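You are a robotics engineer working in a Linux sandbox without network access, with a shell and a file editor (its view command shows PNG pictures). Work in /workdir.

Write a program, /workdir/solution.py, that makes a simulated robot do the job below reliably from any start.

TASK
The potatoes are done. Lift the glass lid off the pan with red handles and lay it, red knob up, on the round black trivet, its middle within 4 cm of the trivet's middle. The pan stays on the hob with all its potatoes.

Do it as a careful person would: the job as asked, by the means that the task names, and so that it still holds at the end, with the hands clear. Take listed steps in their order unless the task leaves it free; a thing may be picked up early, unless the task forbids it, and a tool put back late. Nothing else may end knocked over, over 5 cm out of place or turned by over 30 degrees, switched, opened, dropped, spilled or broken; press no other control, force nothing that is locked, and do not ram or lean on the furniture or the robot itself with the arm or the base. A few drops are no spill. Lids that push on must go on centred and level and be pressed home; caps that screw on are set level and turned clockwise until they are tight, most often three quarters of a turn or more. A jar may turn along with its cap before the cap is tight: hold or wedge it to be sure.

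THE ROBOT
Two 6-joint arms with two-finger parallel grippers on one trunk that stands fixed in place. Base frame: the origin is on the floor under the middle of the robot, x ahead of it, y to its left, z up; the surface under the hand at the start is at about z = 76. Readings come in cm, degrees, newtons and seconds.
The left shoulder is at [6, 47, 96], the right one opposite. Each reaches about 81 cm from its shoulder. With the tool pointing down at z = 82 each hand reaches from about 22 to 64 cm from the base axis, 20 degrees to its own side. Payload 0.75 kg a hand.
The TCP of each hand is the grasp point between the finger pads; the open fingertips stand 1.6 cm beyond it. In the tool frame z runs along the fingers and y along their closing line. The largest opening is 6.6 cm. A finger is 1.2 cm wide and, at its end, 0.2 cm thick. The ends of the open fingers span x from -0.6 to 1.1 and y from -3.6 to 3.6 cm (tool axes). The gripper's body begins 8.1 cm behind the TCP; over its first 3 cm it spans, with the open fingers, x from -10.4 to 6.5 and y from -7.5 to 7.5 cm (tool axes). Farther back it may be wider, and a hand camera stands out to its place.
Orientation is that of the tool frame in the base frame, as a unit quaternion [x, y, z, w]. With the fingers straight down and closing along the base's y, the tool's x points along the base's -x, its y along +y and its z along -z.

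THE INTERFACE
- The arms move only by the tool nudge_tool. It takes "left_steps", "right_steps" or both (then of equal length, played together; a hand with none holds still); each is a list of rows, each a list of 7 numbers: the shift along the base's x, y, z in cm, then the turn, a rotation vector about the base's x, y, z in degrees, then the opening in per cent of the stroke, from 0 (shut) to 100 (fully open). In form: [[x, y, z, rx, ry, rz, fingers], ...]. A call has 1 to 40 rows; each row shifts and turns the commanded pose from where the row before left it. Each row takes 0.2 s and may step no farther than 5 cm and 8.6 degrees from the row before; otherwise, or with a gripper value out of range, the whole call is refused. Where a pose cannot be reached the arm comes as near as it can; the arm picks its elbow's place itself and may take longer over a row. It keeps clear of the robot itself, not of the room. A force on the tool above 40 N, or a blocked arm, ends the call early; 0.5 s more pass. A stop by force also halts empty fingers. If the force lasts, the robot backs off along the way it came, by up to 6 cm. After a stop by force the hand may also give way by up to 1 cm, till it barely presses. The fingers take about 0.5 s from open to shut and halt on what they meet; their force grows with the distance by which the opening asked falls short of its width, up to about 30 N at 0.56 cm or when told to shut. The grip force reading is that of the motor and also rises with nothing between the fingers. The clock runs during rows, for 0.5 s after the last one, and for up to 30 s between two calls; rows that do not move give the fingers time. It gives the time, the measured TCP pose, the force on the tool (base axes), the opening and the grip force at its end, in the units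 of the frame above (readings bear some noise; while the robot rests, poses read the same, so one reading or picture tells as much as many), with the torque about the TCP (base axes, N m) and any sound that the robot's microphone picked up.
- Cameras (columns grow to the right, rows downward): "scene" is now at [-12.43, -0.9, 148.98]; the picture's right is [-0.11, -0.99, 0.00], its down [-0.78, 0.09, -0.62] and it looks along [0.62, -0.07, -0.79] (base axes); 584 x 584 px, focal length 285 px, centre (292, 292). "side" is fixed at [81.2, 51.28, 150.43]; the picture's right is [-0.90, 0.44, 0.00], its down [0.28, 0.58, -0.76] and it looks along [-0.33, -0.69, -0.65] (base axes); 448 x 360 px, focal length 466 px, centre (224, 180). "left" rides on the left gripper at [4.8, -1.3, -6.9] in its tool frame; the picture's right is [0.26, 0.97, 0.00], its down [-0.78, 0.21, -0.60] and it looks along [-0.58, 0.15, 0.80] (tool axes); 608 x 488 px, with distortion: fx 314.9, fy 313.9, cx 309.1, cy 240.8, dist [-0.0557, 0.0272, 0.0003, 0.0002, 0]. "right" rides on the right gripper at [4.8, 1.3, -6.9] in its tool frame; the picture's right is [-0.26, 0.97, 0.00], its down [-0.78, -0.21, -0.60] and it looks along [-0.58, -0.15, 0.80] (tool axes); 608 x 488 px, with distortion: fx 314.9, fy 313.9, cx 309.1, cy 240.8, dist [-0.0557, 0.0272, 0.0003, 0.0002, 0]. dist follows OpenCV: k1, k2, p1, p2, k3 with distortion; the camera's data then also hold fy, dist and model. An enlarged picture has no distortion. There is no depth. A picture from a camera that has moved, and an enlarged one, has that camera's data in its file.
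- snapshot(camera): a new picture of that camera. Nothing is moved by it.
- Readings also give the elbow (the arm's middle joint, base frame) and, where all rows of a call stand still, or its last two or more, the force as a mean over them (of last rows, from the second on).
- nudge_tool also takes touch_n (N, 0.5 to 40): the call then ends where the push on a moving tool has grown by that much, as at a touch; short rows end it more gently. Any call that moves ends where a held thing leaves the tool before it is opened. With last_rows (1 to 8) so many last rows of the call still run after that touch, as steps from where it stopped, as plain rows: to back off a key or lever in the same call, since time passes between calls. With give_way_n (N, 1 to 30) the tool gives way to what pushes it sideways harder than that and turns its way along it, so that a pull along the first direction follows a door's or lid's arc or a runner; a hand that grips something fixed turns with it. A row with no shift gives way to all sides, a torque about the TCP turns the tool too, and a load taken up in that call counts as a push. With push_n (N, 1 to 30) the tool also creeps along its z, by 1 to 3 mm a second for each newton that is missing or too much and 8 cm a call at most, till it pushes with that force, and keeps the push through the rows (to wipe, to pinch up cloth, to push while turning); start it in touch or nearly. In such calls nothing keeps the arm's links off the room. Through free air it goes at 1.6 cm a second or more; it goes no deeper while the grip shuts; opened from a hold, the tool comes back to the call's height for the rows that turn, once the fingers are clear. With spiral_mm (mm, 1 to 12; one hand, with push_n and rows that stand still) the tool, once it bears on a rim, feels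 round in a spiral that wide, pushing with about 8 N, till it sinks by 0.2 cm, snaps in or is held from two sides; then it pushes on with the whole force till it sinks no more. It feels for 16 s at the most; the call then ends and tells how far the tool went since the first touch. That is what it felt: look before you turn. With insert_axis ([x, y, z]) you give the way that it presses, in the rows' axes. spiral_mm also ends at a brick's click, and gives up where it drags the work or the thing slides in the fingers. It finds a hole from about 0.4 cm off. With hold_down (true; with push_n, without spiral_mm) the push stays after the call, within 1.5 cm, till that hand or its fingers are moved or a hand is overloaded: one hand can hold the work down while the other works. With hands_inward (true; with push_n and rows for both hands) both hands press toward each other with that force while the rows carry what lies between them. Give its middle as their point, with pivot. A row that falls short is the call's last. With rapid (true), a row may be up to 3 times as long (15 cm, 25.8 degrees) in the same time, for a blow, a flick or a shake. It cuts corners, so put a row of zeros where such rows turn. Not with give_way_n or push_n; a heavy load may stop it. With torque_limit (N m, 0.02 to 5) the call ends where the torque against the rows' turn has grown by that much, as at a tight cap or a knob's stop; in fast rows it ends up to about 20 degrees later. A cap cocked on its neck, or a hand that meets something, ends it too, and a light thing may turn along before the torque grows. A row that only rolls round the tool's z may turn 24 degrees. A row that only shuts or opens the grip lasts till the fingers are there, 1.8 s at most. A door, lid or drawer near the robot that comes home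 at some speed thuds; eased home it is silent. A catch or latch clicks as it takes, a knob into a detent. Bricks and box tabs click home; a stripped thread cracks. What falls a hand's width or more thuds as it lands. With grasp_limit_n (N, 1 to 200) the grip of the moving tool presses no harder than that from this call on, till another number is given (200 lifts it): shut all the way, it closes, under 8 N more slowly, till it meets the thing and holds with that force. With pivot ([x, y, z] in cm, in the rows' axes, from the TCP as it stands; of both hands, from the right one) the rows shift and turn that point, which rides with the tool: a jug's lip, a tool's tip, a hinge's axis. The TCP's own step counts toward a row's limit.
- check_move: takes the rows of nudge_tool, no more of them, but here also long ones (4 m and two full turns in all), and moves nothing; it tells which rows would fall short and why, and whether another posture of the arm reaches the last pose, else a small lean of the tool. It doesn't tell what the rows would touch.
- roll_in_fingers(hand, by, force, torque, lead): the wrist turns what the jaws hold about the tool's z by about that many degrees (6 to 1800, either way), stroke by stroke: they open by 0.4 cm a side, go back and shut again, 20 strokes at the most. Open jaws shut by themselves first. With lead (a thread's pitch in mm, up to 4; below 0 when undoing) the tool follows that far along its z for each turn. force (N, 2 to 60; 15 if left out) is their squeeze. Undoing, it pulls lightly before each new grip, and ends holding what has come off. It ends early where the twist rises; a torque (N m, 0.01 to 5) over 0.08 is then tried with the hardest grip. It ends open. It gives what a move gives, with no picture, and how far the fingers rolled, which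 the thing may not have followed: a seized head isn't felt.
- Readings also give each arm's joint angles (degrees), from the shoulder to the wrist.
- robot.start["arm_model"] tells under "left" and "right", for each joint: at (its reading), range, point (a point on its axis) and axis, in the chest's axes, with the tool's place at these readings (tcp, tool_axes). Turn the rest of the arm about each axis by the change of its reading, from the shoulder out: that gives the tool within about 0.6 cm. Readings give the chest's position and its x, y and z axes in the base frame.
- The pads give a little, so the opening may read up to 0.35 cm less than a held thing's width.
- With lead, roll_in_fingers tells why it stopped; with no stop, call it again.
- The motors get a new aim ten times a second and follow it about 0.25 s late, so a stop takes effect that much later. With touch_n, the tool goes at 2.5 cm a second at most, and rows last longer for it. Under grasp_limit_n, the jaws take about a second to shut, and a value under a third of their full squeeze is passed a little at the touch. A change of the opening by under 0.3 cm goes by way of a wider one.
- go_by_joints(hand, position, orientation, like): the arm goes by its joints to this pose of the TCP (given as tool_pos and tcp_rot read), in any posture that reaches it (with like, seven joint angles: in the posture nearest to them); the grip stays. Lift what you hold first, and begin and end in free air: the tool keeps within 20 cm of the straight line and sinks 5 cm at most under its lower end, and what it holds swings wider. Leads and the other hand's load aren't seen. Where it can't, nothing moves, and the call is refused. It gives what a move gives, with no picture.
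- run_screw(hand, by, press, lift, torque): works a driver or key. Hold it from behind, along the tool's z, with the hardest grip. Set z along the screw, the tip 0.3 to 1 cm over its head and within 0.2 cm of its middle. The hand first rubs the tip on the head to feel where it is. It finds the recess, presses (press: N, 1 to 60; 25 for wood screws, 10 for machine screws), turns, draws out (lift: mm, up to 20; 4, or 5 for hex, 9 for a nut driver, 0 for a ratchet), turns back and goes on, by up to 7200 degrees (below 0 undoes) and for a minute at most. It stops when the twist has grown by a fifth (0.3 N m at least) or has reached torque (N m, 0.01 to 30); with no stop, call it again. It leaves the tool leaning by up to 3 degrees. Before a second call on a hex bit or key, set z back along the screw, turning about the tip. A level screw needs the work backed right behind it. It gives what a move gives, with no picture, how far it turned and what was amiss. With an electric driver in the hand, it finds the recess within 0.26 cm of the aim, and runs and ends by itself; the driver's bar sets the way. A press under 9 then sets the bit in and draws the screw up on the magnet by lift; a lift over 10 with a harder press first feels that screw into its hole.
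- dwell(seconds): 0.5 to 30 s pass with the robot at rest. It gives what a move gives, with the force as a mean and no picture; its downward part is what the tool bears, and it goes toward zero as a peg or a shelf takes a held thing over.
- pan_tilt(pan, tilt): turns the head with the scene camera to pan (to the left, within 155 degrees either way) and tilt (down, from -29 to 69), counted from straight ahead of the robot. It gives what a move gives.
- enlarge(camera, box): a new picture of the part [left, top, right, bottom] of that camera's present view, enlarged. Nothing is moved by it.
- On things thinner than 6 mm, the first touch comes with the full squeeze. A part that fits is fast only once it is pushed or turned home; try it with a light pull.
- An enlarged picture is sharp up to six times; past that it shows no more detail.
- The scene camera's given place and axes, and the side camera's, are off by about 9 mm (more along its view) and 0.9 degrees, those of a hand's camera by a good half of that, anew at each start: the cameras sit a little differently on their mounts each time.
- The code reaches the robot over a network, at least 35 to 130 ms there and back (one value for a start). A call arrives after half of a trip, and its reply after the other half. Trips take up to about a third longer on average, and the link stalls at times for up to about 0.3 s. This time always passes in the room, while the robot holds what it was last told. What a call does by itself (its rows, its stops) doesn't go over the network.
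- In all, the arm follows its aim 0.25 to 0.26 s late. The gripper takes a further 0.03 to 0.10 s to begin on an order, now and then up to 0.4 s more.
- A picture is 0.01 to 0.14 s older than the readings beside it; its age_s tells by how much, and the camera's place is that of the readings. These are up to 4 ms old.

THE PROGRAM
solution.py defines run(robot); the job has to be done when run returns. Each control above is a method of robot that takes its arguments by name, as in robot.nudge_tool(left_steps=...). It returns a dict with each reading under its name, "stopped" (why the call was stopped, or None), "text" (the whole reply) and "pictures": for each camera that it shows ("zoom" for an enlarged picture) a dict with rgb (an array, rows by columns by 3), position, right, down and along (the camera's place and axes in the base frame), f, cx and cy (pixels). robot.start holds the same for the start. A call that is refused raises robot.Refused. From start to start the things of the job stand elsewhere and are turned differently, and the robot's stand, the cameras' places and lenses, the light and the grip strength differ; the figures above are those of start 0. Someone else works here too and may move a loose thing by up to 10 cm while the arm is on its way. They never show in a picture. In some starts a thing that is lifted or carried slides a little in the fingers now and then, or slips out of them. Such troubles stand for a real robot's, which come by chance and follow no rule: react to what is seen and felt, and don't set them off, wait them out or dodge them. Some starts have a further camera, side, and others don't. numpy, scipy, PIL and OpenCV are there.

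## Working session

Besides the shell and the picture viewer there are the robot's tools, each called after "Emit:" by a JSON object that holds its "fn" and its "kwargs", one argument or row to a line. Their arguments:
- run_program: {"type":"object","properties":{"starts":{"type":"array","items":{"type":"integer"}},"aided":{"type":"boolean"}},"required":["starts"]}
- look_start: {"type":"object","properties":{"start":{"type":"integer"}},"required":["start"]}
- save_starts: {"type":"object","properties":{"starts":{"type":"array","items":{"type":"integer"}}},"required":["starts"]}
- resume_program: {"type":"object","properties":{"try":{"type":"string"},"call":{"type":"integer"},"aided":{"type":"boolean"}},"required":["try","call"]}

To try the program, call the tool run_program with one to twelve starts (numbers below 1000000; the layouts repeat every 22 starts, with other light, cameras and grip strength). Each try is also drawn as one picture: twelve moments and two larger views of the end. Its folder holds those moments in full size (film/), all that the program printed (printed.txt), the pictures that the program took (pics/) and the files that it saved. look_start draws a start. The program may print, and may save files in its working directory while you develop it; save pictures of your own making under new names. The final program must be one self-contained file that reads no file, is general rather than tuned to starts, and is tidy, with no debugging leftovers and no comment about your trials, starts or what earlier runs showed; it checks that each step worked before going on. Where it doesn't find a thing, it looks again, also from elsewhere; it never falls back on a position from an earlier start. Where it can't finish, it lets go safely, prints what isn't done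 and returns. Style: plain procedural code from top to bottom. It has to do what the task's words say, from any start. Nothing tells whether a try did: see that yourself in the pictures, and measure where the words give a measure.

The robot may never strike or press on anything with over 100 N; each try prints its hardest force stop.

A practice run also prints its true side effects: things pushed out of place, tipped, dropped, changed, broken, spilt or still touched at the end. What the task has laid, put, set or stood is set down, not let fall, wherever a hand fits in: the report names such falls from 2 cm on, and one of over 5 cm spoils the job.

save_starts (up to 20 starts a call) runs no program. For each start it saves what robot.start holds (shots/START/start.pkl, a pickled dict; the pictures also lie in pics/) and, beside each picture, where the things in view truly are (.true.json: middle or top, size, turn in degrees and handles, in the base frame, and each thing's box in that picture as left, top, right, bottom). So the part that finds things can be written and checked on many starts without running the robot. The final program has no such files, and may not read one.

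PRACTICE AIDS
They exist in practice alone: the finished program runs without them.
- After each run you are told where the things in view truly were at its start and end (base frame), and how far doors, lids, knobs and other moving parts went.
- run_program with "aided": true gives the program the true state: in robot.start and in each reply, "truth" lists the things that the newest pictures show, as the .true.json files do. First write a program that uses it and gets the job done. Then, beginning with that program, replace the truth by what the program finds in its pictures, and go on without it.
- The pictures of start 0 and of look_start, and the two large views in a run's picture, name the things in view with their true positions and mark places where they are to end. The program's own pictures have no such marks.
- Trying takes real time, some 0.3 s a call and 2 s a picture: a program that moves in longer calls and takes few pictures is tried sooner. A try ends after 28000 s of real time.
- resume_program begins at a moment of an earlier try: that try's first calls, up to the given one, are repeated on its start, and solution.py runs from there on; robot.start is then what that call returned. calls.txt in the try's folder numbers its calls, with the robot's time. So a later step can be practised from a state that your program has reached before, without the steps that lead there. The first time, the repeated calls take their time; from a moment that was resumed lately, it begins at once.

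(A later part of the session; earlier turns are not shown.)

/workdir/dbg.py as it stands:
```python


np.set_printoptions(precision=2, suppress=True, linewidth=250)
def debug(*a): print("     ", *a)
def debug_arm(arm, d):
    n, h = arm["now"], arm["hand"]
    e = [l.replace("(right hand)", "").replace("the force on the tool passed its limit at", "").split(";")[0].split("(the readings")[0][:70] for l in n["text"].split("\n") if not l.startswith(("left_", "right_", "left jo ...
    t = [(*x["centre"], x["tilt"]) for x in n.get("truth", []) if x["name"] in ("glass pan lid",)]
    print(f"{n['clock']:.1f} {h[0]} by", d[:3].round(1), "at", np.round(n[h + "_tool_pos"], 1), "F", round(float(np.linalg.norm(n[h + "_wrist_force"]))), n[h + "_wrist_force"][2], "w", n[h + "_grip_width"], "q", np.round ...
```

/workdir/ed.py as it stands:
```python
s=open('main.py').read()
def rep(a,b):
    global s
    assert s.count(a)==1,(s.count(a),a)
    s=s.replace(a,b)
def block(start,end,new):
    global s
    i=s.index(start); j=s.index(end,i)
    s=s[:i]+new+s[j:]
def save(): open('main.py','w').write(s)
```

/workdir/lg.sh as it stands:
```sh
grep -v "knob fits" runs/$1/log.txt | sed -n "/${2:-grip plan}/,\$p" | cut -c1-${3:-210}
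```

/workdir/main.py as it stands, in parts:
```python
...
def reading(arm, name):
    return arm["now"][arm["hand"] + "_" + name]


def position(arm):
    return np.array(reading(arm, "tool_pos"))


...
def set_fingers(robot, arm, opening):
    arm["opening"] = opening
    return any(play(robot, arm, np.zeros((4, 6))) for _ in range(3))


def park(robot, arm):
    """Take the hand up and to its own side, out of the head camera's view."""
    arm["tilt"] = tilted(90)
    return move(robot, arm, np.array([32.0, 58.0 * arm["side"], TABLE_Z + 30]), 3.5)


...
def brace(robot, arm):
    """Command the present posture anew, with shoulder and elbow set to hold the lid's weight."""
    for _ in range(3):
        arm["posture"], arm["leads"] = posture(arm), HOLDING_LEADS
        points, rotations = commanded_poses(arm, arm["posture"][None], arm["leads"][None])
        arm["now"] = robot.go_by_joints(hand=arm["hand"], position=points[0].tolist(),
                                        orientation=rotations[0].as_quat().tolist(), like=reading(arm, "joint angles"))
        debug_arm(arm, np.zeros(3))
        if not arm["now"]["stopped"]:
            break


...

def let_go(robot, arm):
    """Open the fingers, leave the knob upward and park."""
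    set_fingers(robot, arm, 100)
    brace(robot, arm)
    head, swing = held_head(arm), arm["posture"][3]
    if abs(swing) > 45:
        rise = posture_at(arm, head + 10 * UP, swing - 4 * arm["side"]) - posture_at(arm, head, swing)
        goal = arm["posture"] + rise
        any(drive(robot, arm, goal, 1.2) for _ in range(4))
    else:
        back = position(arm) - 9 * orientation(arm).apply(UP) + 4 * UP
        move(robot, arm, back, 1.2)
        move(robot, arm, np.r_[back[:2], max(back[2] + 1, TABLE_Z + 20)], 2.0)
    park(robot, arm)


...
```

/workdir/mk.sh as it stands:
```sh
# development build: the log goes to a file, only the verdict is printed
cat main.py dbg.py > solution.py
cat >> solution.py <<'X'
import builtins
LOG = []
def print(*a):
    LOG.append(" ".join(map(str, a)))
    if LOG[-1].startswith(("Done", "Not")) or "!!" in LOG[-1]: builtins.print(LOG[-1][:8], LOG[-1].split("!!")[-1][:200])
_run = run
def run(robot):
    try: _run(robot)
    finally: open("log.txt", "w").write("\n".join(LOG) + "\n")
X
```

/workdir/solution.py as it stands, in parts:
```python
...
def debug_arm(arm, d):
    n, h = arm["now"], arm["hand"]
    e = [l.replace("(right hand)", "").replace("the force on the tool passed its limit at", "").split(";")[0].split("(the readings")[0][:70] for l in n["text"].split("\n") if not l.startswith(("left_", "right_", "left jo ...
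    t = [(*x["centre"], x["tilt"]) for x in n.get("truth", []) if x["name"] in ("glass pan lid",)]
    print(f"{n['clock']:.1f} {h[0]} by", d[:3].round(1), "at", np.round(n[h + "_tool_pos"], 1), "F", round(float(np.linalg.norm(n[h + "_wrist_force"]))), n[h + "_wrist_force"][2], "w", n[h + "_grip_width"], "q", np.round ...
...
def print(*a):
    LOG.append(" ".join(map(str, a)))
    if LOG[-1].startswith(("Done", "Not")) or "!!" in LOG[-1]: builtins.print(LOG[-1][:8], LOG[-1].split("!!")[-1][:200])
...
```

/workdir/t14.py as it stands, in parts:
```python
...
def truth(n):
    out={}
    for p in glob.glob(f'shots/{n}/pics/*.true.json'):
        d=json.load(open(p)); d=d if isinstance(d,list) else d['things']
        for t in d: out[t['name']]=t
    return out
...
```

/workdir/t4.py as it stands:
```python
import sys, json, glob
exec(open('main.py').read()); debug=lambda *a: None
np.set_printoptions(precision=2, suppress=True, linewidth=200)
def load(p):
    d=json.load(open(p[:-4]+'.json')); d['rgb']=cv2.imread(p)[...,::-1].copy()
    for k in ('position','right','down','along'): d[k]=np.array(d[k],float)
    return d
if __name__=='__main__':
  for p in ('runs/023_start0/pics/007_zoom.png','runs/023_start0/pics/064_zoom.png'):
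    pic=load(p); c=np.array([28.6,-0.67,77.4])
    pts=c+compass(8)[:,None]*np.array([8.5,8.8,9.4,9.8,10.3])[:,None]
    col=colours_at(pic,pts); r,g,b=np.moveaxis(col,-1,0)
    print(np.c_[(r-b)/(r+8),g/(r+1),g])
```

Emit:
{"fn": "run_program", "kwargs": {
  "starts": [49,55,56,59,60,61,62,63,65,50,47,54],
  "aided": true
}}

```text
start 49: the program ran to its end; ended at 83 s after 50 calls; force stops 0; side effects: none; picture: runs/043_start49/film.png
truly, at the start (base frame, cm): glass pan lid middle [69.7, -14.7, 93.0], turned -90.0 degrees; trivet middle [30.1, -9.5, 76.9], turned 2.0 degrees; less heat key middle [51.5, -5.0, 82.2], slid to -0.0 (shut 0.0, open 0.2); hob power key middle [51.3, -24.3, 82.2], slid to -0.0 (shut 0.0, open 0.2); more heat key middle [51.4, -16.0, 82.2], slid to -0.0 (shut 0.0, open 0.2); induction hob middle [65.0, -14.9, 79.1], turned -90.0 degrees; two-handled pan middle [69.7, -14.7, 86.2], turned -107.0 degrees; skimmer middle [51.5, -61.0, 76.9], turned 88.0 degrees; teaspoon middle [65.5, -44.0, 76.7], turned -6.0 degrees
truly, at the end (base frame, cm): glass pan lid middle [31.9, -9.7, 79.9], turned 15.0 degrees; trivet middle [30.1, -9.5, 76.9], turned 2.0 degrees; skimmer middle [51.5, -61.0, 76.9], turned 88.0 degrees; serving plate middle [60.0, 53.3, 77.2], turned -90.0 degrees
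truly, parts that move: less heat key slides from 0 (shut) to 2 (open) mm: -0 at the start, -0 to -0 on the way, -0 at the end; hob power key slides from 0 (shut) to 2 (open) mm: -0 at the start, -0 to -0 on the way, -0 at the end; more heat key slides from 0 (shut) to 2 (open) mm: -0 at the start, -0 to -0 on the way, -0 at the end
Done: th Done: the lid lies on the trivet.

start 55: the program ran to its end; ended at 99 s after 49 calls; force stops 0; side effects: none; picture: runs/043_start55/film.png
truly, at the start (base frame, cm): glass pan lid middle [69.7, -9.7, 93.0], turned -90.0 degrees; trivet middle [30.7, -12.1, 76.9], turned 81.0 degrees; less heat key middle [51.5, 0.0, 82.2], slid to -0.0 (shut 0.0, open 0.2); more heat key middle [51.4, -11.0, 82.2], slid to -0.0 (shut 0.0, open 0.2); hob power key middle [51.3, -19.3, 82.2], slid to -0.0 (shut 0.0, open 0.2); skimmer middle [51.5, -56.0, 76.9], turned 88.0 degrees; teaspoon middle [65.5, -39.0, 76.7], turned -6.0 degrees; clear water bottle middle [77.2, -32.2, 88.1], turned -90.0 degrees; sauce bowl middle [71.0, -52.5, 79.4], turned -90.0 degrees; induction hob middle [65.0, -9.9, 79.1], turned -90.0 degrees; two-handled pan middle [69.8, -9.7, 86.2], turned -107.0 degrees; blue bottle cap middle [82.5, -40.0, 76.8], turned -90.0 degrees
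truly, at the end (base frame, cm): glass pan lid middle [32.2, -12.3, 79.9], turned 21.0 degrees; trivet middle [30.7, -12.1, 76.9], turned 81.0 degrees; skimmer middle [51.5, -56.0, 76.9], turned 88.0 degrees; serving plate middle [60.0, 47.9, 77.2], turned -90.0 degrees
truly, parts that move: less heat key slides from 0 (shut) to 2 (open) mm: -0 at the start, -0 to -0 on the way, -0 at the end; more heat key slides from 0 (shut) to 2 (open) mm: -0 at the start, -0 to -0 on the way, -0 at the end; hob power key slides from 0 (shut) to 2 (open) mm: -0 at the start, -0 to -0 on the way, -0 at the end; dial turns from 0 (shut) to 355 (open) degrees: 0 at the start, 0 to 0 on the way, 0 at the end
Done: th Done: the lid lies on the trivet.

start 56: the program ran to its end; ended at 103 s after 53 calls; force stops 1, the hardest at 40 N; side effects: none; picture: runs/043_start56/film.png
truly, at the start (base frame, cm): glass pan lid middle [74.7, -14.7, 93.0], turned -90.0 degrees; trivet middle [39.4, -20.6, 76.9], turned -74.0 degrees; less heat key middle [56.5, -5.0, 82.2], slid to -0.0 (shut 0.0, open 0.2); skimmer middle [56.5, -61.0, 76.9], turned 88.0 degrees; more heat key middle [56.4, -16.0, 82.2], slid to -0.0 (shut 0.0, open 0.2); right table drawer middle [44.9, -65.0, 66.1], slid to 0.0 (shut 0.0, open 32.0); teaspoon middle [70.5, -44.0, 76.7], turned -6.0 degrees; sauce bowl middle [76.0, -57.5, 79.4], turned -90.0 degrees; clear water bottle middle [82.2, -37.2, 88.1], turned -90.0 degrees; induction hob middle [70.0, -14.9, 79.1], turned -90.0 degrees
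truly, at the end (base frame, cm): glass pan lid middle [37.5, -20.6, 79.9], turned 10.0 degrees; trivet middle [39.4, -20.6, 76.9], turned -74.0 degrees; skimmer middle [56.5, -61.0, 76.9], turned 88.0 degrees; right table drawer middle [44.9, -65.0, 66.1], slid to 0.0 (shut 0.0, open 32.0)
truly, parts that move: less heat key slides from 0 (shut) to 2 (open) mm: -0 at the start, -0 to -0 on the way, -0 at the end; more heat key slides from 0 (shut) to 2 (open) mm: -0 at the start, -0 to -0 on the way, -0 at the end; right table drawer slides from 0 (shut) to 320 (open) mm: 0 at the start, 0 to 0 on the way, 0 at the end; left table drawer slides from 0 (shut) to 320 (open) mm: 0 at the start, 0 to 0 on the way, 0 at the end; hob power key slides from 0 (shut) to 2 (open) mm: -0 at the start, -0 to -0 on the way, -0 at the end; dial turns from 0 (shut) to 355 (open) degrees: 0 at the start, 0 to 0 on the way, 0 at the end
38.9 r b  ['stopped in row 3 :  40 N ']
Done: th Done: the lid lies on the trivet.

start 59: the program ran to its end; ended at 108 s after 64 calls; force stops 0; side effects: none; picture: runs/043_start59/film.png
truly, at the start (base frame, cm): glass pan lid middle [69.7, -9.7, 93.0], turned -90.0 degrees; trivet middle [29.4, -6.3, 76.9], turned -49.0 degrees; hob power key middle [51.3, -19.3, 82.2], slid to -0.0 (shut 0.0, open 0.2); more heat key middle [51.4, -11.0, 82.2], slid to -0.0 (shut 0.0, open 0.2); less heat key middle [51.5, 0.0, 82.2], slid to -0.0 (shut 0.0, open 0.2); induction hob middle [65.0, -9.9, 79.1], turned -90.0 degrees; two-handled pan middle [69.7, -9.7, 86.2], turned -107.0 degrees; teaspoon middle [65.5, -39.0, 76.7], turned -6.0 degrees
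truly, at the end (base frame, cm): glass pan lid middle [31.0, -5.9, 79.9], turned 39.0 degrees; trivet middle [29.4, -6.2, 76.9], turned -48.0 degrees; skimmer middle [51.5, -56.0, 76.9], turned 88.0 degrees; serving plate middle [60.0, 59.9, 77.2], turned -90.0 degrees
truly, parts that move: hob power key slides from 0 (shut) to 2 (open) mm: -0 at the start, -0 to -0 on the way, -0 at the end; more heat key slides from 0 (shut) to 2 (open) mm: -0 at the start, -0 to -0 on the way, -0 at the end; less heat key slides from 0 (shut) to 2 (open) mm: -0 at the start, -0 to -0 on the way, -0 at the end
Done: th Done: the lid lies on the trivet.

start 60: the program ran to its end; ended at 88 s after 51 calls; force stops 0; side effects: none; picture: runs/043_start60/film.png
truly, at the start (base frame, cm): glass pan lid middle [69.7, -9.7, 93.0], turned -90.0 degrees; trivet middle [29.8, -14.3, 76.9], turned 10.0 degrees; less heat key middle [51.5, 0.0, 82.2], slid to -0.0 (shut 0.0, open 0.2); more heat key middle [51.4, -11.0, 82.2], slid to -0.0 (shut 0.0, open 0.2); hob power key middle [51.3, -19.3, 82.2], slid to -0.0 (shut 0.0, open 0.2); skimmer middle [51.5, -56.0, 76.9], turned 88.0 degrees; induction hob middle [65.0, -9.9, 79.1], turned -90.0 degrees; two-handled pan middle [69.8, -9.7, 86.2], turned -107.0 degrees; teaspoon middle [65.5, -39.0, 76.7], turned -6.0 degrees
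truly, at the end (base frame, cm): glass pan lid middle [32.1, -14.0, 80.0], turned 24.0 degrees; trivet middle [29.8, -14.3, 76.9], turned 10.0 degrees; skimmer middle [51.5, -56.0, 76.9], turned 88.0 degrees; serving plate middle [60.0, 48.3, 77.2], turned -90.0 degrees
truly, parts that move: less heat key slides from 0 (shut) to 2 (open) mm: -0 at the start, -0 to -0 on the way, -0 at the end; more heat key slides from 0 (shut) to 2 (open) mm: -0 at the start, -0 to -0 on the way, -0 at the end; hob power key slides from 0 (shut) to 2 (open) mm: -0 at the start, -0 to -0 on the way, -0 at the end
Done: th Done: the lid lies on the trivet.

start 61: the program ran to its end; ended at 86 s after 53 calls; force stops 0; side effects: none; picture: runs/043_start61/film.png
truly, at the start (base frame, cm): glass pan lid middle [69.7, -14.7, 93.0], turned -90.0 degrees; trivet middle [34.5, -5.0, 76.9], turned 84.0 degrees; more heat key middle [51.4, -16.0, 82.2], slid to -0.0 (shut 0.0, open 0.2); hob power key middle [51.3, -24.3, 82.2], slid to -0.0 (shut 0.0, open 0.2); less heat key middle [51.5, -5.0, 82.2], slid to -0.0 (shut 0.0, open 0.2); induction hob middle [65.0, -14.9, 79.1], turned -90.0 degrees; two-handled pan middle [69.7, -14.7, 86.2], turned -107.0 degrees
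truly, at the end (base frame, cm): glass pan lid middle [34.0, -5.0, 79.7], turned 17.0 degrees; trivet middle [34.5, -5.0, 76.9], turned 84.0 degrees; skimmer middle [51.5, -61.0, 76.9], turned 88.0 degrees; serving plate middle [60.0, 48.7, 77.2], turned -90.0 degrees; right table drawer middle [39.9, -65.0, 66.1], slid to 0.0 (shut 0.0, open 32.0)
truly, parts that move: more heat key slides from 0 (shut) to 2 (open) mm: -0 at the start, -0 to -0 on the way, -0 at the end; hob power key slides from 0 (shut) to 2 (open) mm: -0 at the start, -0 to -0 on the way, -0 at the end; less heat key slides from 0 (shut) to 2 (open) mm: -0 at the start, -0 to -0 on the way, -0 at the end; right table drawer slides from 0 (shut) to 320 (open) mm: 0 at the start, 0 to 0 on the way, 0 at the end
Done: th Done: the lid lies on the trivet.

start 62: the program ran to its end; ended at 91 s after 53 calls; force stops 1, the hardest at 40 N; side effects: none; picture: runs/043_start62/film.png
truly, at the start (base frame, cm): glass pan lid middle [69.7, -9.7, 93.0], turned -90.0 degrees; trivet middle [30.4, -6.2, 76.9], turned 2.0 degrees; less heat key middle [51.5, 0.0, 82.2], slid to -0.0 (shut 0.0, open 0.2); hob power key middle [51.3, -19.3, 82.2], slid to -0.0 (shut 0.0, open 0.2); more heat key middle [51.4, -11.0, 82.2], slid to -0.0 (shut 0.0, open 0.2); two-handled pan middle [69.7, -9.7, 86.2], turned -107.0 degrees; induction hob middle [65.0, -9.9, 79.1], turned -90.0 degrees; teaspoon middle [65.5, -39.0, 76.7], turned -6.0 degrees; clear water bottle middle [77.2, -32.2, 88.1], turned -90.0 degrees; skimmer middle [51.5, -56.0, 76.9], turned 88.0 degrees; sauce bowl middle [71.0, -52.5, 79.4], turned -90.0 degrees
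truly, at the end (base frame, cm): glass pan lid middle [31.7, -5.5, 79.8], turned 24.0 degrees; trivet middle [30.4, -6.2, 76.9], turned 2.0 degrees; skimmer middle [51.5, -56.0, 76.9], turned 88.0 degrees; serving plate middle [60.0, 66.6, 77.2], turned -90.0 degrees
truly, parts that move: less heat key slides from 0 (shut) to 2 (open) mm: -0 at the start, -0 to -0 on the way, -0 at the end; hob power key slides from 0 (shut) to 2 (open) mm: -0 at the start, -0 to -0 on the way, -0 at the end; more heat key slides from 0 (shut) to 2 (open) mm: -0 at the start, -0 to -0 on the way, -0 at the end
45.9 r b  ['stopped in row 8 :  40 N ']
Done: th Done: the lid lies on the trivet.

start 63: the program ran to its end; ended at 79 s after 48 calls; force stops 0; side effects: none; picture: runs/043_start63/film.png
truly, at the start (base frame, cm): glass pan lid middle [69.7, -14.7, 93.0], turned -90.0 degrees; trivet middle [28.7, -10.3, 76.9], turned 49.0 degrees; less heat key middle [51.5, -5.0, 82.2], slid to -0.0 (shut 0.0, open 0.2); hob power key middle [51.3, -24.3, 82.2], slid to -0.0 (shut 0.0, open 0.2); more heat key middle [51.4, -16.0, 82.2], slid to -0.0 (shut 0.0, open 0.2); induction hob middle [65.0, -14.9, 79.1], turned -90.0 degrees; skimmer middle [51.5, -61.0, 76.9], turned 88.0 degrees; two-handled pan middle [69.7, -14.7, 86.2], turned -107.0 degrees; teaspoon middle [65.5, -44.0, 76.7], turned -6.0 degrees; clear water bottle middle [77.2, -37.2, 88.1], turned -90.0 degrees; sauce bowl middle [71.0, -57.5, 79.4], turned -90.0 degrees
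truly, at the end (base frame, cm): glass pan lid middle [31.6, -10.0, 80.5], turned 21.0 degrees; trivet middle [28.7, -10.3, 76.9], turned 49.0 degrees; skimmer middle [51.5, -61.0, 76.9], turned 88.0 degrees; serving plate middle [60.0, 44.1, 77.2], turned -90.0 degrees
truly, parts that move: less heat key slides from 0 (shut) to 2 (open) mm: -0 at the start, -0 to -0 on the way, -0 at the end; hob power key slides from 0 (shut) to 2 (open) mm: -0 at the start, -0 to -0 on the way, -0 at the end; more heat key slides from 0 (shut) to 2 (open) mm: -0 at the start, -0 to -0 on the way, -0 at the end
Done: th Done: the lid lies on the trivet.

start 65: the program ran to its end; ended at 105 s after 64 calls; force stops 0; side effects: none; picture: runs/043_start65/film.png
truly, at the start (base frame, cm): glass pan lid middle [69.7, -9.7, 93.0], turned -90.0 degrees; trivet middle [29.2, 1.4, 76.9], turned 26.0 degrees; more heat key middle [51.4, -11.0, 82.2], slid to -0.0 (shut 0.0, open 0.2); hob power key middle [51.3, -19.3, 82.2], slid to -0.0 (shut 0.0, open 0.2); less heat key middle [51.5, 0.0, 82.2], slid to -0.0 (shut 0.0, open 0.2); induction hob middle [65.0, -9.9, 79.1], turned -90.0 degrees; two-handled pan middle [69.7, -9.7, 86.2], turned -107.0 degrees
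truly, at the end (base frame, cm): glass pan lid middle [31.4, 1.7, 79.9], turned 18.0 degrees; trivet middle [29.3, 1.4, 76.9], turned 26.0 degrees; skimmer middle [51.5, -56.0, 76.9], turned 88.0 degrees; serving plate middle [60.0, 65.5, 77.2], turned -90.0 degrees
truly, parts that move: more heat key slides from 0 (shut) to 2 (open) mm: -0 at the start, -0 to -0 on the way, -0 at the end; hob power key slides from 0 (shut) to 2 (open) mm: -0 at the start, -0 to -0 on the way, -0 at the end; less heat key slides from 0 (shut) to 2 (open) mm: -0 at the start, -0 to -0 on the way, -0 at the end
Done: th Done: the lid lies on the trivet.

start 50: the program ran to its end; ended at 95 s after 53 calls; force stops 1, the hardest at 40 N; side effects: none; picture: runs/043_start50/film.png
truly, at the start (base frame, cm): glass pan lid middle [69.7, -4.7, 93.0], turned -90.0 degrees; trivet middle [34.0, -6.2, 76.9], turned -110.0 degrees; hob power key middle [51.3, -14.3, 82.2], slid to -0.0 (shut 0.0, open 0.2); less heat key middle [51.5, 5.0, 82.2], slid to -0.0 (shut 0.0, open 0.2); more heat key middle [51.4, -6.0, 82.2], slid to -0.0 (shut 0.0, open 0.2); teaspoon middle [65.5, -34.0, 76.7], turned -6.0 degrees; induction hob middle [65.0, -4.9, 79.1], turned -90.0 degrees; two-handled pan middle [69.8, -4.7, 86.2], turned -107.0 degrees; skimmer middle [51.5, -51.0, 76.9], turned 88.0 degrees; clear water bottle middle [77.2, -27.2, 88.1], turned -90.0 degrees; sauce bowl middle [71.0, -47.5, 79.4], turned -90.0 degrees
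truly, at the end (base frame, cm): glass pan lid middle [33.5, -5.8, 79.7], turned 18.0 degrees; trivet middle [34.0, -6.2, 76.9], turned -110.0 degrees; skimmer middle [51.5, -51.0, 76.9], turned 88.0 degrees; serving plate middle [60.0, 71.9, 77.2], turned -90.0 degrees; spoon middle [54.0, -82.5, 76.9], turned 86.0 degrees
truly, parts that move: hob power key slides from 0 (shut) to 2 (open) mm: -0 at the start, -0 to -0 on the way, -0 at the end; less heat key slides from 0 (shut) to 2 (open) mm: -0 at the start, -0 to -0 on the way, -0 at the end; more heat key slides from 0 (shut) to 2 (open) mm: -0 at the start, -0 to -0 on the way, -0 at the end; kitchen scale tare button slides from 0 (shut) to 2 (open) mm: -0 at the start, -0 to -0 on the way, -0 at the end
42.7 r b  ['stopped in row 21 :  40 N ']
Done: th Done: the lid lies on the trivet.

start 47: the program ran to its end; ended at 111 s after 66 calls; force stops 1, the hardest at 40 N; side effects: none; picture: runs/043_start47/film.png
truly, at the start (base frame, cm): glass pan lid middle [69.7, -9.7, 93.0], turned -90.0 degrees; trivet middle [29.5, 6.2, 76.9], turned -58.0 degrees; less heat key middle [51.5, 0.0, 82.2], slid to -0.0 (shut 0.0, open 0.2); more heat key middle [51.4, -11.0, 82.2], slid to -0.0 (shut 0.0, open 0.2); hob power key middle [51.3, -19.3, 82.2], slid to -0.0 (shut 0.0, open 0.2); serving plate middle [60.0, 56.9, 77.2], turned -90.0 degrees; dial middle [77.2, 42.9, 80.8], turned to 0.0 degrees (shut 0.0, open 355.0); kitchen timer middle [77.2, 42.9, 77.7], turned -78.0 degrees; induction hob middle [65.0, -9.9, 79.1], turned -90.0 degrees; two-handled pan middle [69.8, -9.7, 86.2], turned -107.0 degrees
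truly, at the end (base frame, cm): glass pan lid middle [30.6, 6.3, 79.7], turned 10.0 degrees; trivet middle [29.8, 6.3, 76.9], turned -58.0 degrees; skimmer middle [51.5, -56.0, 76.9], turned 88.0 degrees; serving plate middle [60.0, 56.9, 77.2], turned -90.0 degrees
truly, parts that move: less heat key slides from 0 (shut) to 2 (open) mm: -0 at the start, -0 to -0 on the way, -0 at the end; more heat key slides from 0 (shut) to 2 (open) mm: -0 at the start, -0 to -0 on the way, -0 at the end; hob power key slides from 0 (shut) to 2 (open) mm: -0 at the start, -0 to -0 on the way, -0 at the end; dial turns from 0 (shut) to 355 (open) degrees: 0 at the start, 0 to 0 on the way, 0 at the end
91.4 r b  ['stopped in row 1 :  40 N ']
Done: th Done: the lid lies on the trivet.

start 54: the program ran to its end; ended at 119 s after 71 calls; force stops 3, the hardest at 40 N; side effects: none; picture: runs/043_start54/film.png
truly, at the start (base frame, cm): glass pan lid middle [69.7, -9.7, 93.0], turned -90.0 degrees; trivet middle [28.3, 1.5, 76.9], turned -5.0 degrees; more heat key middle [51.4, -11.0, 82.2], slid to -0.0 (shut 0.0, open 0.2); less heat key middle [51.5, 0.0, 82.2], slid to -0.0 (shut 0.0, open 0.2); hob power key middle [51.3, -19.3, 82.2], slid to -0.0 (shut 0.0, open 0.2); induction hob middle [65.0, -9.9, 79.1], turned -90.0 degrees; two-handled pan middle [69.7, -9.7, 86.2], turned -107.0 degrees
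truly, at the end (base frame, cm): glass pan lid middle [31.1, 2.0, 80.0], turned 21.0 degrees; trivet middle [28.8, 2.0, 76.9], turned -5.0 degrees; skimmer middle [51.5, -56.0, 76.9], turned 88.0 degrees; serving plate middle [60.0, 58.6, 77.2], turned -90.0 degrees
truly, parts that move: more heat key slides from 0 (shut) to 2 (open) mm: -0 at the start, -0 to -0 on the way, -0 at the end; less heat key slides from 0 (shut) to 2 (open) mm: -0 at the start, -0 to -0 on the way, -0 at the end; hob power key slides from 0 (shut) to 2 (open) mm: -0 at the start, -0 to -0 on the way, -0 at the end
45.9 r b  ['stopped in row 4 :  40 N ']
49.6 r b  ['stopped in row 12 :  40 N ']
52.2 r b  ['stopped in row 6 :  40 N ']
Done: th Done: the lid lies on the trivet.
```

```bash
cd /workdir && sh lg.sh 043_start54 "w [34]\." 175 | grep -v "ring \|lower \[\|fingertip" | head -24; echo; sh lg.sh 043_start56 "grip plan" 175 | grep -v "ring \|lower \[\|fingertip" | sed -n 6,22p; echo; grep -B7 -A4 "!!" runs/043_start47/log.txt | grep -v "ring \|knob fits" | cut -c1-175
```

```text
33.6 r by [0. 0. 0.] at [70.9 -6.6 94.1] F 4 4.1 w 4.07 q [ 31  58  40  13  17 -14] (69.7, -9.6, 93.0, 0)  
34.4 r by [0. 0. 0.] at [71.  -6.6 94.4] F 25 -5.2 w 4.07 q [ 31  58  39  13  17 -15] (69.9, -9.5, 93.3, 1)  
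37.4 r by [0.2 0.1 4. ] at [71.5 -6.3 98. ] F 7 -6.5 w 4.09 q [31 59 33 10 22 -9] (70.2, -9.1, 96.9, 3)  
      posture [30.9 20.5 22.1  4.1 22.9  2.4] off [0.  0.2 0.8 0.1 1.8 0.4] [2.5 2. ]
      in tool [-0.44  0.14 -2.71] [-0.89  0.11 -0.43]
      spot offset [3.45 0.   0.  ] room 1.3675157071547979
44.5 r by [-36.9   2.8  -2.2] at [35.  -3.4 97.9] F 29 -5.5 w 4.09 q [  39   59   32   62  116 -104] (37.8, -4.5, 97.6, 8)  
      posture [ 38.7  20.3  21.2 119.1  24.1  -0.4] off [0.2 0.5 1.7 0.9 0.5 0.4] [2.5 2. ]
45.9 r by [-3.8 -1.5 17.1] at [34.9 -3.5 97.8] F 10 -2.9 w 4.09 q [  39   58   32   62  116 -104] (37.8, -4.7, 97.6, 8) !! ['stopped in row 4 :  40 N ']
      posture [ 38.7  20.4  21.2 119.5  24.5  -0.4] off [ 0.2 16.4  1.1 -8.5  0.2  0.4] [3.8 2. ]
46.7 r by [0. 0. 0.] at [34.8 -3.4 98. ] F 20 -6.9 w 4.09 q [  39   58   32   63  116 -104] (37.7, -4.6, 97.7, 8)  
49.6 r by [-4.2 -1.8 17.9] at [ 34.5  -3.5 103. ] F 23 -5.3 w 4.09 q [ 39  54  31  64 117 -98] (37.3, -4.8, 102.7, 8) !! ['stopped in row 12 :  40 N ']
      posture [ 38.7  24.6  19.3 117.1  25.   -1. ] off [ 0.  12.4  1.4 -6.1 -0.6  1. ] [3.8 2. ]
50.4 r by [0. 0. 0.] at [ 34.4  -3.4 103.2] F 18 -4.7 w 4.09 q [ 39  54  31  65 117 -98] (37.2, -4.7, 103.0, 8)  
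52.2 r by [-3.9 -2.1 13.8] at [ 34.4  -3.5 104.4] F 0 -0.3 w 4.01 q [ 39  54  29  65 117 -96] (37.2, -4.8, 104.2, 9) !! ['stopped in row 6 :  40 N ']
      posture [ 38.7  25.4  17.7 116.3  25.4  -1.8] off [ 0.  12.   1.1 -5.3 -0.4  1.8] [3.8 2. ]
53.1 r by [0. 0. 0.] at [ 34.3  -3.4 104.6] F 15 -10.3 w 4.06 q [ 39  54  29  66 117 -96] (37.1, -4.7, 104.4, 9)  
57.8 r by [-4.1 -2.4 13.4] at [ 31.   -5.2 117.7] F 36 7.3 w 4.04 q [ 39  41  27  72 117 -78] (33.4, -6.9, 117.5, 9)  
      posture [ 38.7  37.8  15.4 110.5  24.9  -1.7] off [ 0.  -0.2  1.8  0.5  0.1  1.7] [3.8 2. ]
61.6 r by [ 2.4  1.9 -8. ] at [ 32.4  -4.  111.9] F 9 4.0 w 4.04 q [ 39  43  36  69 114 -87] (34.9, -5.6, 111.7, 8)  
      posture [ 38.7  36.1  24.6 111.3  23.7   0.8] off [-0.   0.3  0.4 -0.3  1.3 -0.8] [0.9 0. ]
67.7 r by [ -1.2  -1.6 -19.5] at [31.  -5.8 92.7] F 5 1.2 w 4.04 q [  39   46   68   58  102 -122] (34.0, -6.6, 92.3, 7)  
      posture [ 38.7  33.3  56.4 115.5  23.7   0.6] off [-0.   0.1  0.6 -0.5  1.3 -0.6] [0.9 0. ]
69.9 r by [ 0.   8.9 -0.8] at [31.1  2.8 91.4] F 3 1.1 w 4.04 q [  44   46   69   68   80 -114] (34.0, 1.1, 91.0, 7)  

      in tool [ 0.05 -0.66  4.33] [-0.93 -0.03 -0.37]
      grip plan [-0.4  0.  -1.7] 23.089999999999996 [ 0.  0. -0.]
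31.8 r by [ 2.8  1.4 -1.5] at [ 74.5 -15.6  96.2] F 29 2.2 w 6.61 q [ 23  53  47  24  14 -27] (74.7, -14.7, 93.0, 0)  
      in tool [-0.23 -0.04  0.78] [-0.88 -0.03 -0.48]
36.9 r by [ 2.   1.  -1.1] at [ 76.6 -14.6  95. ] F 38 -0.2 w 6.61 q [24 62 31  6 20 -7] (74.7, -14.7, 93.0, 0)  
      in tool [-0.33  0.01 -1.91] [-0.9  -0.02 -0.43]
38.9 r by [0. 0. 0.] at [ 76.6 -14.6  95.1] F 24 2.3 w 4.27 q [24 63 30  7 20 -8] (74.8, -14.7, 93.0, 0) !! ['stopped in row 3 :  40 N ']
40.3 r by [0. 0. 0.] at [ 76.6 -14.6  95.1] F 22 3.2 w 4.27 q [24 63 30  7 20 -8] (74.8, -14.7, 93.0, 0)  
41.2 r by [0. 0. 0.] at [ 76.7 -14.5  95.4] F 26 -6.3 w 4.27 q [24 63 30  7 20 -8] (74.9, -14.6, 93.3, 1)  
44.4 r by [-0.1 -0.1  4. ] at [ 76.8 -14.3 100.6] F 32 -7.6 w 4.27 q [24 62 23  6 25 -5] (75.1, -14.4, 98.5, 3)  
      posture [24.1 17.1 12.4  2.9 19.7  1.8] off [ 0.  -0.7  1.1 -0.4  3.3  0.3] [2.5 2. ]
      in tool [-0.3  -0.04 -1.96] [-0.92 -0.   -0.4 ]
      spot offset [-1.35  0.    0.  ] room 1.2847342684886645
51.5 r by [-37.    7.7  -2.2] at [40.2 -6.7 99.2] F 24 -4.8 w 4.27 q [ 32  62  24  66 118 -99] (41.6, -7.2, 96.6, 3)  
      posture [ 31.9  16.7  12.7 118.9  22.6  -1.5] off [ 0.1 -0.4  0.8  1.1  0.4  1.5] [2.5 2. ]
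58.7 r by [-6.9 -2.9 22.2] at [ 34.2  -8.9 121.1] F 34 6.4 w 4.27 q [ 32  40  23  77 117 -72] (35.7, -9.5, 118.6, 2)  
      posture [ 32.   39.3  12.7 110.3  22.5  -1.8] off [ 0.1 -1.1  0.3  0.7  0.5  1.8] [3.8 2. ]

      in tool [-0.14  0.03 -3.98] [-0.79  0.04 -0.61]
      rim [31.12  6.95 77.4 ] reckoned [1.76 0.87 0.  ] 0.44 trivet [29.67  6.59 77.4 ] True
      spot offset [1.05 0.   0.  ] room 0.5679014812498409
      miss 1.49 gain 0.44
91.4 r by [0. 0. 0.] at [26.6  8.5 80.8] F 15 2.7 w 5.6 q [  52   62   60   73   74 -120] (30.6, 6.3, 79.7, 1) !! ['stopped in row 1 :  40 N ']
93.1 r by [0. 0. 0.] at [26.6  8.5 80.8] F 1 0.4 w 6.64 q [  52   62   60   73   74 -120] (30.6, 6.3, 79.7, 1)  
93.9 r by [0. 0. 0.] at [26.6  8.5 80.9] F 8 -5.4 w 6.64 q [  52   62   60   72   74 -120] (30.6, 6.3, 79.7, 1)  
97.1 r by [-0.3 -0.3 11.8] at [26.8  8.8 92.3] F 9 -8.4 w 6.64 q [  52   53   56   68   81 -109] (30.6, 6.3, 79.7, 1)  
      posture [51.6 26.4 44.2 87.7 23.5 -3.4] off [-0.  -0.9  1.5  1.3 -0.5  2.5] [3.8 2. ]
```

```bash
cd /workdir && cat > mis2.py <<'E'

# development only: the first survey reports the trivet 10 cm off, as if it were moved afterwards
_survey, _map_site, MIS = survey, map_site, {}
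def survey(robot, arms, site):
    knob, t = _survey(robot, arms, site)
    if not MIS:
        MIS["by"] = np.array([5.0, 8.6, 0] if t[1] < -14 else [0.0, -10.0, 0] if t[1] < 0 else [3.0, 9.5, 0] if t[0] < 36 else [-10.0, 0, 0])
        t = t + MIS["by"]
    return knob, t
def map_site(pic, pan, trivet):
    return _map_site(pic, pan, trivet - MIS["by"])
E
sh mk.sh; cat mis2.py >> solution.py
```

```text
(no output)
```

Emit:
{"fn": "run_program", "kwargs": {
  "starts": [60,50,47,57],
  "aided": true
}}

```text
start 60: the program ran to its end; ended at 91 s after 51 calls; force stops 0; side effects: none; picture: runs/044_start60/film.png
truly, at the start (base frame, cm): glass pan lid middle [69.7, -9.7, 93.0], turned -90.0 degrees; trivet middle [29.8, -14.3, 76.9], turned 10.0 degrees; less heat key middle [51.5, 0.0, 82.2], slid to -0.0 (shut 0.0, open 0.2); more heat key middle [51.4, -11.0, 82.2], slid to -0.0 (shut 0.0, open 0.2); hob power key middle [51.3, -19.3, 82.2], slid to -0.0 (shut 0.0, open 0.2); skimmer middle [51.5, -56.0, 76.9], turned 88.0 degrees; induction hob middle [65.0, -9.9, 79.1], turned -90.0 degrees; two-handled pan middle [69.8, -9.7, 86.2], turned -107.0 degrees; teaspoon middle [65.5, -39.0, 76.7], turned -6.0 degrees
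truly, at the end (base frame, cm): glass pan lid middle [31.7, -14.2, 79.9], turned 12.0 degrees; trivet middle [29.8, -14.3, 76.9], turned 10.0 degrees; skimmer middle [51.5, -56.0, 76.9], turned 88.0 degrees; serving plate middle [60.0, 48.3, 77.2], turned -90.0 degrees
truly, parts that move: less heat key slides from 0 (shut) to 2 (open) mm: -0 at the start, -0 to -0 on the way, -0 at the end; more heat key slides from 0 (shut) to 2 (open) mm: -0 at the start, -0 to -0 on the way, -0 at the end; hob power key slides from 0 (shut) to 2 (open) mm: -0 at the start, -0 to -0 on the way, -0 at the end
Done: th Done: the lid lies on the trivet.

start 50: the program ran to its end; ended at 102 s after 54 calls; force stops 1, the hardest at 40 N; side effects: none; picture: runs/044_start50/film.png
truly, at the start (base frame, cm): glass pan lid middle [69.7, -4.7, 93.0], turned -90.0 degrees; trivet middle [34.0, -6.2, 76.9], turned -110.0 degrees; hob power key middle [51.3, -14.3, 82.2], slid to -0.0 (shut 0.0, open 0.2); less heat key middle [51.5, 5.0, 82.2], slid to -0.0 (shut 0.0, open 0.2); more heat key middle [51.4, -6.0, 82.2], slid to -0.0 (shut 0.0, open 0.2); teaspoon middle [65.5, -34.0, 76.7], turned -6.0 degrees; induction hob middle [65.0, -4.9, 79.1], turned -90.0 degrees; two-handled pan middle [69.8, -4.7, 86.2], turned -107.0 degrees; skimmer middle [51.5, -51.0, 76.9], turned 88.0 degrees; clear water bottle middle [77.2, -27.2, 88.1], turned -90.0 degrees; sauce bowl middle [71.0, -47.5, 79.4], turned -90.0 degrees
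truly, at the end (base frame, cm): glass pan lid middle [33.7, -5.7, 79.7], turned 17.0 degrees; trivet middle [34.0, -6.2, 76.9], turned -110.0 degrees; skimmer middle [51.5, -51.0, 76.9], turned 88.0 degrees; serving plate middle [60.0, 71.9, 77.2], turned -90.0 degrees; spoon middle [54.0, -82.5, 76.9], turned 86.0 degrees
truly, parts that move: hob power key slides from 0 (shut) to 2 (open) mm: -0 at the start, -0 to -0 on the way, -0 at the end; less heat key slides from 0 (shut) to 2 (open) mm: -0 at the start, -0 to -0 on the way, -0 at the end; more heat key slides from 0 (shut) to 2 (open) mm: -0 at the start, -0 to -0 on the way, -0 at the end; kitchen scale tare button slides from 0 (shut) to 2 (open) mm: -0 at the start, -0 to -0 on the way, -0 at the end
43.7 r b  ['stopped in row 20 :  40 N ']
Done: th Done: the lid lies on the trivet.

start 47: the program ran to its end; ended at 113 s after 65 calls; force stops 0; side effects: none; picture: runs/044_start47/film.png
truly, at the start (base frame, cm): glass pan lid middle [69.7, -9.7, 93.0], turned -90.0 degrees; trivet middle [29.5, 6.2, 76.9], turned -58.0 degrees; less heat key middle [51.5, 0.0, 82.2], slid to -0.0 (shut 0.0, open 0.2); more heat key middle [51.4, -11.0, 82.2], slid to -0.0 (shut 0.0, open 0.2); hob power key middle [51.3, -19.3, 82.2], slid to -0.0 (shut 0.0, open 0.2); serving plate middle [60.0, 56.9, 77.2], turned -90.0 degrees; dial middle [77.2, 42.9, 80.8], turned to 0.0 degrees (shut 0.0, open 355.0); kitchen timer middle [77.2, 42.9, 77.7], turned -78.0 degrees; induction hob middle [65.0, -9.9, 79.1], turned -90.0 degrees; two-handled pan middle [69.8, -9.7, 86.2], turned -107.0 degrees
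truly, at the end (base frame, cm): glass pan lid middle [31.2, 6.5, 79.8], turned 12.0 degrees; trivet middle [30.0, 6.4, 76.9], turned -59.0 degrees; skimmer middle [51.5, -56.0, 76.9], turned 88.0 degrees; serving plate middle [60.0, 56.9, 77.2], turned -90.0 degrees
truly, parts that move: less heat key slides from 0 (shut) to 2 (open) mm: -0 at the start, -0 to -0 on the way, -0 at the end; more heat key slides from 0 (shut) to 2 (open) mm: -0 at the start, -0 to -0 on the way, -0 at the end; hob power key slides from 0 (shut) to 2 (open) mm: -0 at the start, -0 to -0 on the way, -0 at the end; dial turns from 0 (shut) to 355 (open) degrees: 0 at the start, 0 to 0 on the way, 0 at the end
Done: th Done: the lid lies on the trivet.

start 57: the program ran to its end; ended at 76 s after 55 calls; force stops 0; side effects: none; picture: runs/044_start57/film.png
truly, at the start (base frame, cm): glass pan lid middle [59.7, 46.0, 93.0], turned -45.0 degrees; trivet middle [40.5, 6.4, 76.9], turned 6.0 degrees; dial middle [31.0, 85.2, 80.8], turned to 0.0 degrees (shut 0.0, open 355.0); kitchen timer middle [31.0, 85.2, 77.7], turned -33.0 degrees; onion middle [39.0, 95.3, 79.9], turned -5.0 degrees; serving plate middle [9.0, 82.9, 77.2], turned -45.0 degrees; garlic bulb middle [46.8, 92.5, 78.6], turned -35.0 degrees; potato bowl middle [23.1, 106.3, 79.5], turned -45.0 degrees; spare potato middle [20.5, 106.4, 78.1], turned 15.0 degrees; spare potato middle [24.4, 107.5, 78.2], turned -45.0 degrees
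truly, at the end (base frame, cm): glass pan lid middle [40.1, 6.4, 79.7], turned -79.0 degrees; trivet middle [40.5, 6.4, 76.9], turned 6.0 degrees; baby potato middle [55.3, 47.1, 84.2], turned 25.0 degrees; baby potato middle [57.8, 50.3, 84.0], turned -10.0 degrees; two-handled pan middle [59.9, 46.0, 86.2], turned -62.0 degrees; baby potato middle [61.7, 50.2, 84.1], turned -10.0 degrees; dial middle [31.0, 85.2, 80.8], turned to 0.0 degrees (shut 0.0, open 355.0); more heat key middle [47.7, 32.1, 82.2], slid to -0.0 (shut 0.0, open 0.2); induction hob middle [56.5, 42.5, 79.1], turned -45.0 degrees; kitchen timer middle [31.0, 85.2, 77.7], turned -33.0 degrees; baby potato middle [63.4, 40.2, 84.0], turned -70.0 degrees
truly, parts that move: dial turns from 0 (shut) to 355 (open) degrees: 0 at the start, 0 to 0 on the way, 0 at the end; more heat key slides from 0 (shut) to 2 (open) mm: -0 at the start, -0 to -0 on the way, -0 at the end; hob power key slides from 0 (shut) to 2 (open) mm: -0 at the start, -0 to -0 on the way, -0 at the end; right table drawer slides from 0 (shut) to 320 (open) mm: 0 at the start, 0 to 0 on the way, 0 at the end
Done: th Done: the lid lies on the trivet.
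```

```bash
cd /workdir && python - <<'E'
import glob,re,numpy as np,json
from t14 import truth
for d in sorted(glob.glob('runs/04[01234]_start*')):
    n=int(d.split('start')[1]); L=open(d+'/log.txt').read().split('\n')
    l=[x for x in L if 'laid?' in x][-1]; v=[np.array(s.split(),float) for s in re.findall(r'\[(.*?)\]',l)]
    t=eval(re.findall(r'\((.*?)\)',[x for x in L if re.search(r'\] \(',x)][-1])[0])
    tr=np.array(truth(n%22)['trivet']['centre'])
    off=np.array(t[:2])-tr[:2]
    print(d[5:],'meas',v[1][:2],'true',off.round(1),'|m|-|t|',round(np.hypot(*v[1][:2])-np.hypot(*off),1),'tilt',t[3],round(np.degrees(np.hypot(*v[2][:2]))),'z',v[0][2], [x.split()[1] for x in L if x.strip().startswith('miss')])
E
```

```text
040_start1 meas [ 1.05 -0.23] true [ 1.5 -0.3] |m|-|t| -0.5 tilt 1 1 z 84.55 ['1.02']
040_start20 meas [1.7 0.7] true [2.2 0.5] |m|-|t| -0.4 tilt 2 1 z 84.42 ['3.36', '1.53']
040_start6 meas [0.08 0.18] true [0.4 0.1] |m|-|t| -0.2 tilt 1 2 z 83.49 ['0.23']
040_start9 meas [0.66 0.2 ] true [1.  0.3] |m|-|t| -0.4 tilt 1 2 z 82.6 ['1.85']
041_start0 meas [ 1.83 -0.37] true [ 2.2 -0.4] |m|-|t| -0.4 tilt 2 1 z 83.31 ['1.74']
041_start24 meas [-0.29  0.01] true [ 0.2 -0.1] |m|-|t| 0.1 tilt 0 1 z 82.89 ['0.09']
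041_start26 meas [-0.23  0.01] true [0.3 0. ] |m|-|t| -0.1 tilt 1 1 z 84.45 ['0.3']
041_start29 meas [ 0.89 -0.16] true [ 1.4 -0.2] |m|-|t| -0.5 tilt 1 1 z 83.45 ['0.92']
041_start30 meas [-0.84  0.68] true [-0.3  0.4] |m|-|t| 0.6 tilt 1 1 z 83.56 ['0.72']
041_start34 meas [-0.41  0.47] true [0.4 0.1] |m|-|t| 0.2 tilt 1 1 z 83.76 ['0.39']
041_start35 meas [ 0.2  -0.38] true [ 0.3 -0.4] |m|-|t| -0.1 tilt 1 0 z 84.33 ['0.63']
041_start36 meas [2.59 0.6 ] true [2.7 0.5] |m|-|t| -0.1 tilt 5 3 z 85.35 ['3.37', '1.86']
042_start24 meas [0.1  0.01] true [ 0.6 -0.1] |m|-|t| -0.5 tilt 1 1 z 83.01 ['0.34', '0.19']
042_start29 meas [0.4  0.21] true [1.  0.2] |m|-|t| -0.6 tilt 1 1 z 83.47 ['0.4', '0.61']
042_start35 meas [ 0.1 -0. ] true [0.3 0. ] |m|-|t| -0.2 tilt 0 1 z 84.23 ['1.29', '2.16']
043_start47 meas [ 0.21 -0.03] true [1.1 0.1] |m|-|t| -0.9 tilt 1 1 z 83.55 ['2.74', '1.49']
043_start49 meas [1.32 0.03] true [ 1.8 -0.2] |m|-|t| -0.5 tilt 2 2 z 85.7 ['0.82']
043_start50 meas [-1.01  0.57] true [-0.5  0.4] |m|-|t| 0.5 tilt 1 1 z 83.81 ['0.75']
043_start54 meas [1.88 0.07] true [2.8 0.5] |m|-|t| -1.0 tilt 2 1 z 83.69 ['3.16', '1.84']
043_start55 meas [ 1.26 -0.2 ] true [ 1.5 -0.2] |m|-|t| -0.2 tilt 1 1 z 83.51 ['1.53']
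043_start56 meas [-2.27  0.12] true [-1.9  0. ] |m|-|t| 0.4 tilt 2 1 z 82.13 ['2.04']
043_start59 meas [1.   0.55] true [1.6 0.4] |m|-|t| -0.5 tilt 1 1 z 84.38 ['2.48', '0.99']
043_start60 meas [1.82 0.4 ] true [2.3 0.3] |m|-|t| -0.5 tilt 2 1 z 83.8 ['1.72']
043_start61 meas [-1.1   0.16] true [-0.5  0. ] |m|-|t| 0.6 tilt 1 1 z 83.44 ['0.83']
043_start62 meas [0.86 0.8 ] true [1.3 0.7] |m|-|t| -0.3 tilt 1 1 z 83.51 ['1.03']
043_start63 meas [3.09 0.44] true [2.9 0.3] |m|-|t| 0.2 tilt 5 4 z 84.16 ['2.86']
043_start65 meas [1.68 0.36] true [2.2 0.3] |m|-|t| -0.5 tilt 2 2 z 83.51 ['3.69', '1.52']
044_start47 meas [0.76 0.08] true [1.7 0.3] |m|-|t| -1.0 tilt 1 1 z 83.59 ['2.27', '1.59']
044_start50 meas [-0.81  0.61] true [-0.3  0.5] |m|-|t| 0.4 tilt 1 1 z 83.77 ['0.81']
044_start57 meas [-1.   -0.05] true [-0.4  0. ] |m|-|t| 0.6 tilt 1 1 z 83.4 ['0.87']
044_start60 meas [1.43 0.18] true [1.9 0.1] |m|-|t| -0.5 tilt 2 0 z 83.8 ['1.38']
```

```bash
cd /workdir && cp main.py main_v7.py && python - <<'E'
exec(open('ed.py').read())
rep('''        arm["now"] = robot.go_by_joints(hand=arm["hand"], position=points[0].tolist(),
                                        orientation=rotations[0].as_quat().tolist(), like=reading(arm, "joint angles"))
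        debug_arm(arm, np.zeros(3))
''','''        try:
            arm["now"] = robot.go_by_joints(hand=arm["hand"], position=points[0].tolist(), like=reading(arm, "joint angles"),
                                            orientation=rotations[0].as_quat().tolist())
        except robot.Refused:
            break
        debug_arm(arm, np.zeros(3))
''')
rep('''    """Open the fingers, leave the knob upward and park."""
    set_fingers(robot, arm, 100)
    brace(robot, arm)
''','''    """Open the fingers, leave the knob upward and park; False if the hand does not get clear."""
    set_fingers(robot, arm, 100)
    if reading(arm, "grip_width") < 5.6:
        return False
    brace(robot, arm)
''')
rep('''2.0)
    park(robot, arm)

''','''2.0)
    return park(robot, arm) or np.linalg.norm(position(arm) - head) > 8

''')
rep('''        let_go(robot, arm)
    print''','''        if not let_go(robot, arm):
            print("Not done: the hand is not clear of the lid.")
            return
    print''')
save()
E
cat > fin.sh <<'E'
grep -v '^ *debug\(_arm\)\?(' main.py > solution.py
E
sh fin.sh; grep -n "debug" solution.py; python -m pyflakes solution.py 2>&1 | head; python -c "import solution"; awk 'length>125' solution.py; wc -l solution.py
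```

```text
python3.13: No module named pyflakes
806 solution.py
```

```bash
cd /workdir && python - <<'E'
import ast,collections
t=ast.parse(open('solution.py').read())
loads=collections.Counter(n.id for n in ast.walk(t) if isinstance(n,ast.Name) and isinstance(n.ctx,ast.Load))
for n in t.body:
    if isinstance(n,ast.FunctionDef):
        if not loads[n.name] and n.name!='run': print('unused fn',n.name)
        st={x.id for x in ast.walk(n) if isinstance(x,ast.Name) and isinstance(x.ctx,ast.Store)}|{a.arg for a in n.args.args}
        ld={x.id for x in ast.walk(n) if isinstance(x,ast.Name) and isinstance(x.ctx,ast.Load)}
        if st-ld-{'_'}: print(n.name,st-ld-{'_'})
    elif isinstance(n,ast.Assign):
        for x in ast.walk(n.targets[0]):
            if isinstance(x,ast.Name) and not loads[x.id]: print('unused const',x.id)
E
grep -n "any(drive\|#" solution.py
```

```text
12:# The things. Heights on the lid count from the middle of the knob's head.
24:# The robot. Finger points and the grip point are in the tool frame.
31:FINGER_OUTLINES = [[(-32, 16), (-4, 0), (0, 1), (13, 24), (9, 46)],  # pixels from the tips, in the right hand's camera
37:SINKING_LEADS, HOLDING_LEADS, RISING_LEADS = np.array([[0.9, 0.0], [2.5, 1.0], [3.8, 2.0]])  # shoulder, elbow
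44:# ---------------------------------------------------------------- camera geometry
103:# ---------------------------------------------------------------- finding the knob
152:            # Seen from this low, the glass hides the knob's foot.
203:# ---------------------------------------------------------------- finding the trivet and its surroundings
301:# ---------------------------------------------------------------- moving an arm
397:# ---------------------------------------------------------------- moving a loaded arm by its posture
398:# A posture is the arm's bearing, the upper arm's rise, the elbow's bend, and the hand's swing, pitch and roll.
399:# The soft joints trail their commands, so shoulder and elbow are commanded ahead by their leads.
485:# ---------------------------------------------------------------- the hand's camera
534:# ---------------------------------------------------------------- the steps of the job
558:            # The lid hides the trivet, which was seen there as the lid came down.
653:        any(drive(robot, arm, goal, 0.8) for _ in range(4))
771:        any(drive(robot, arm, goal, 1.2) for _ in range(4))
```

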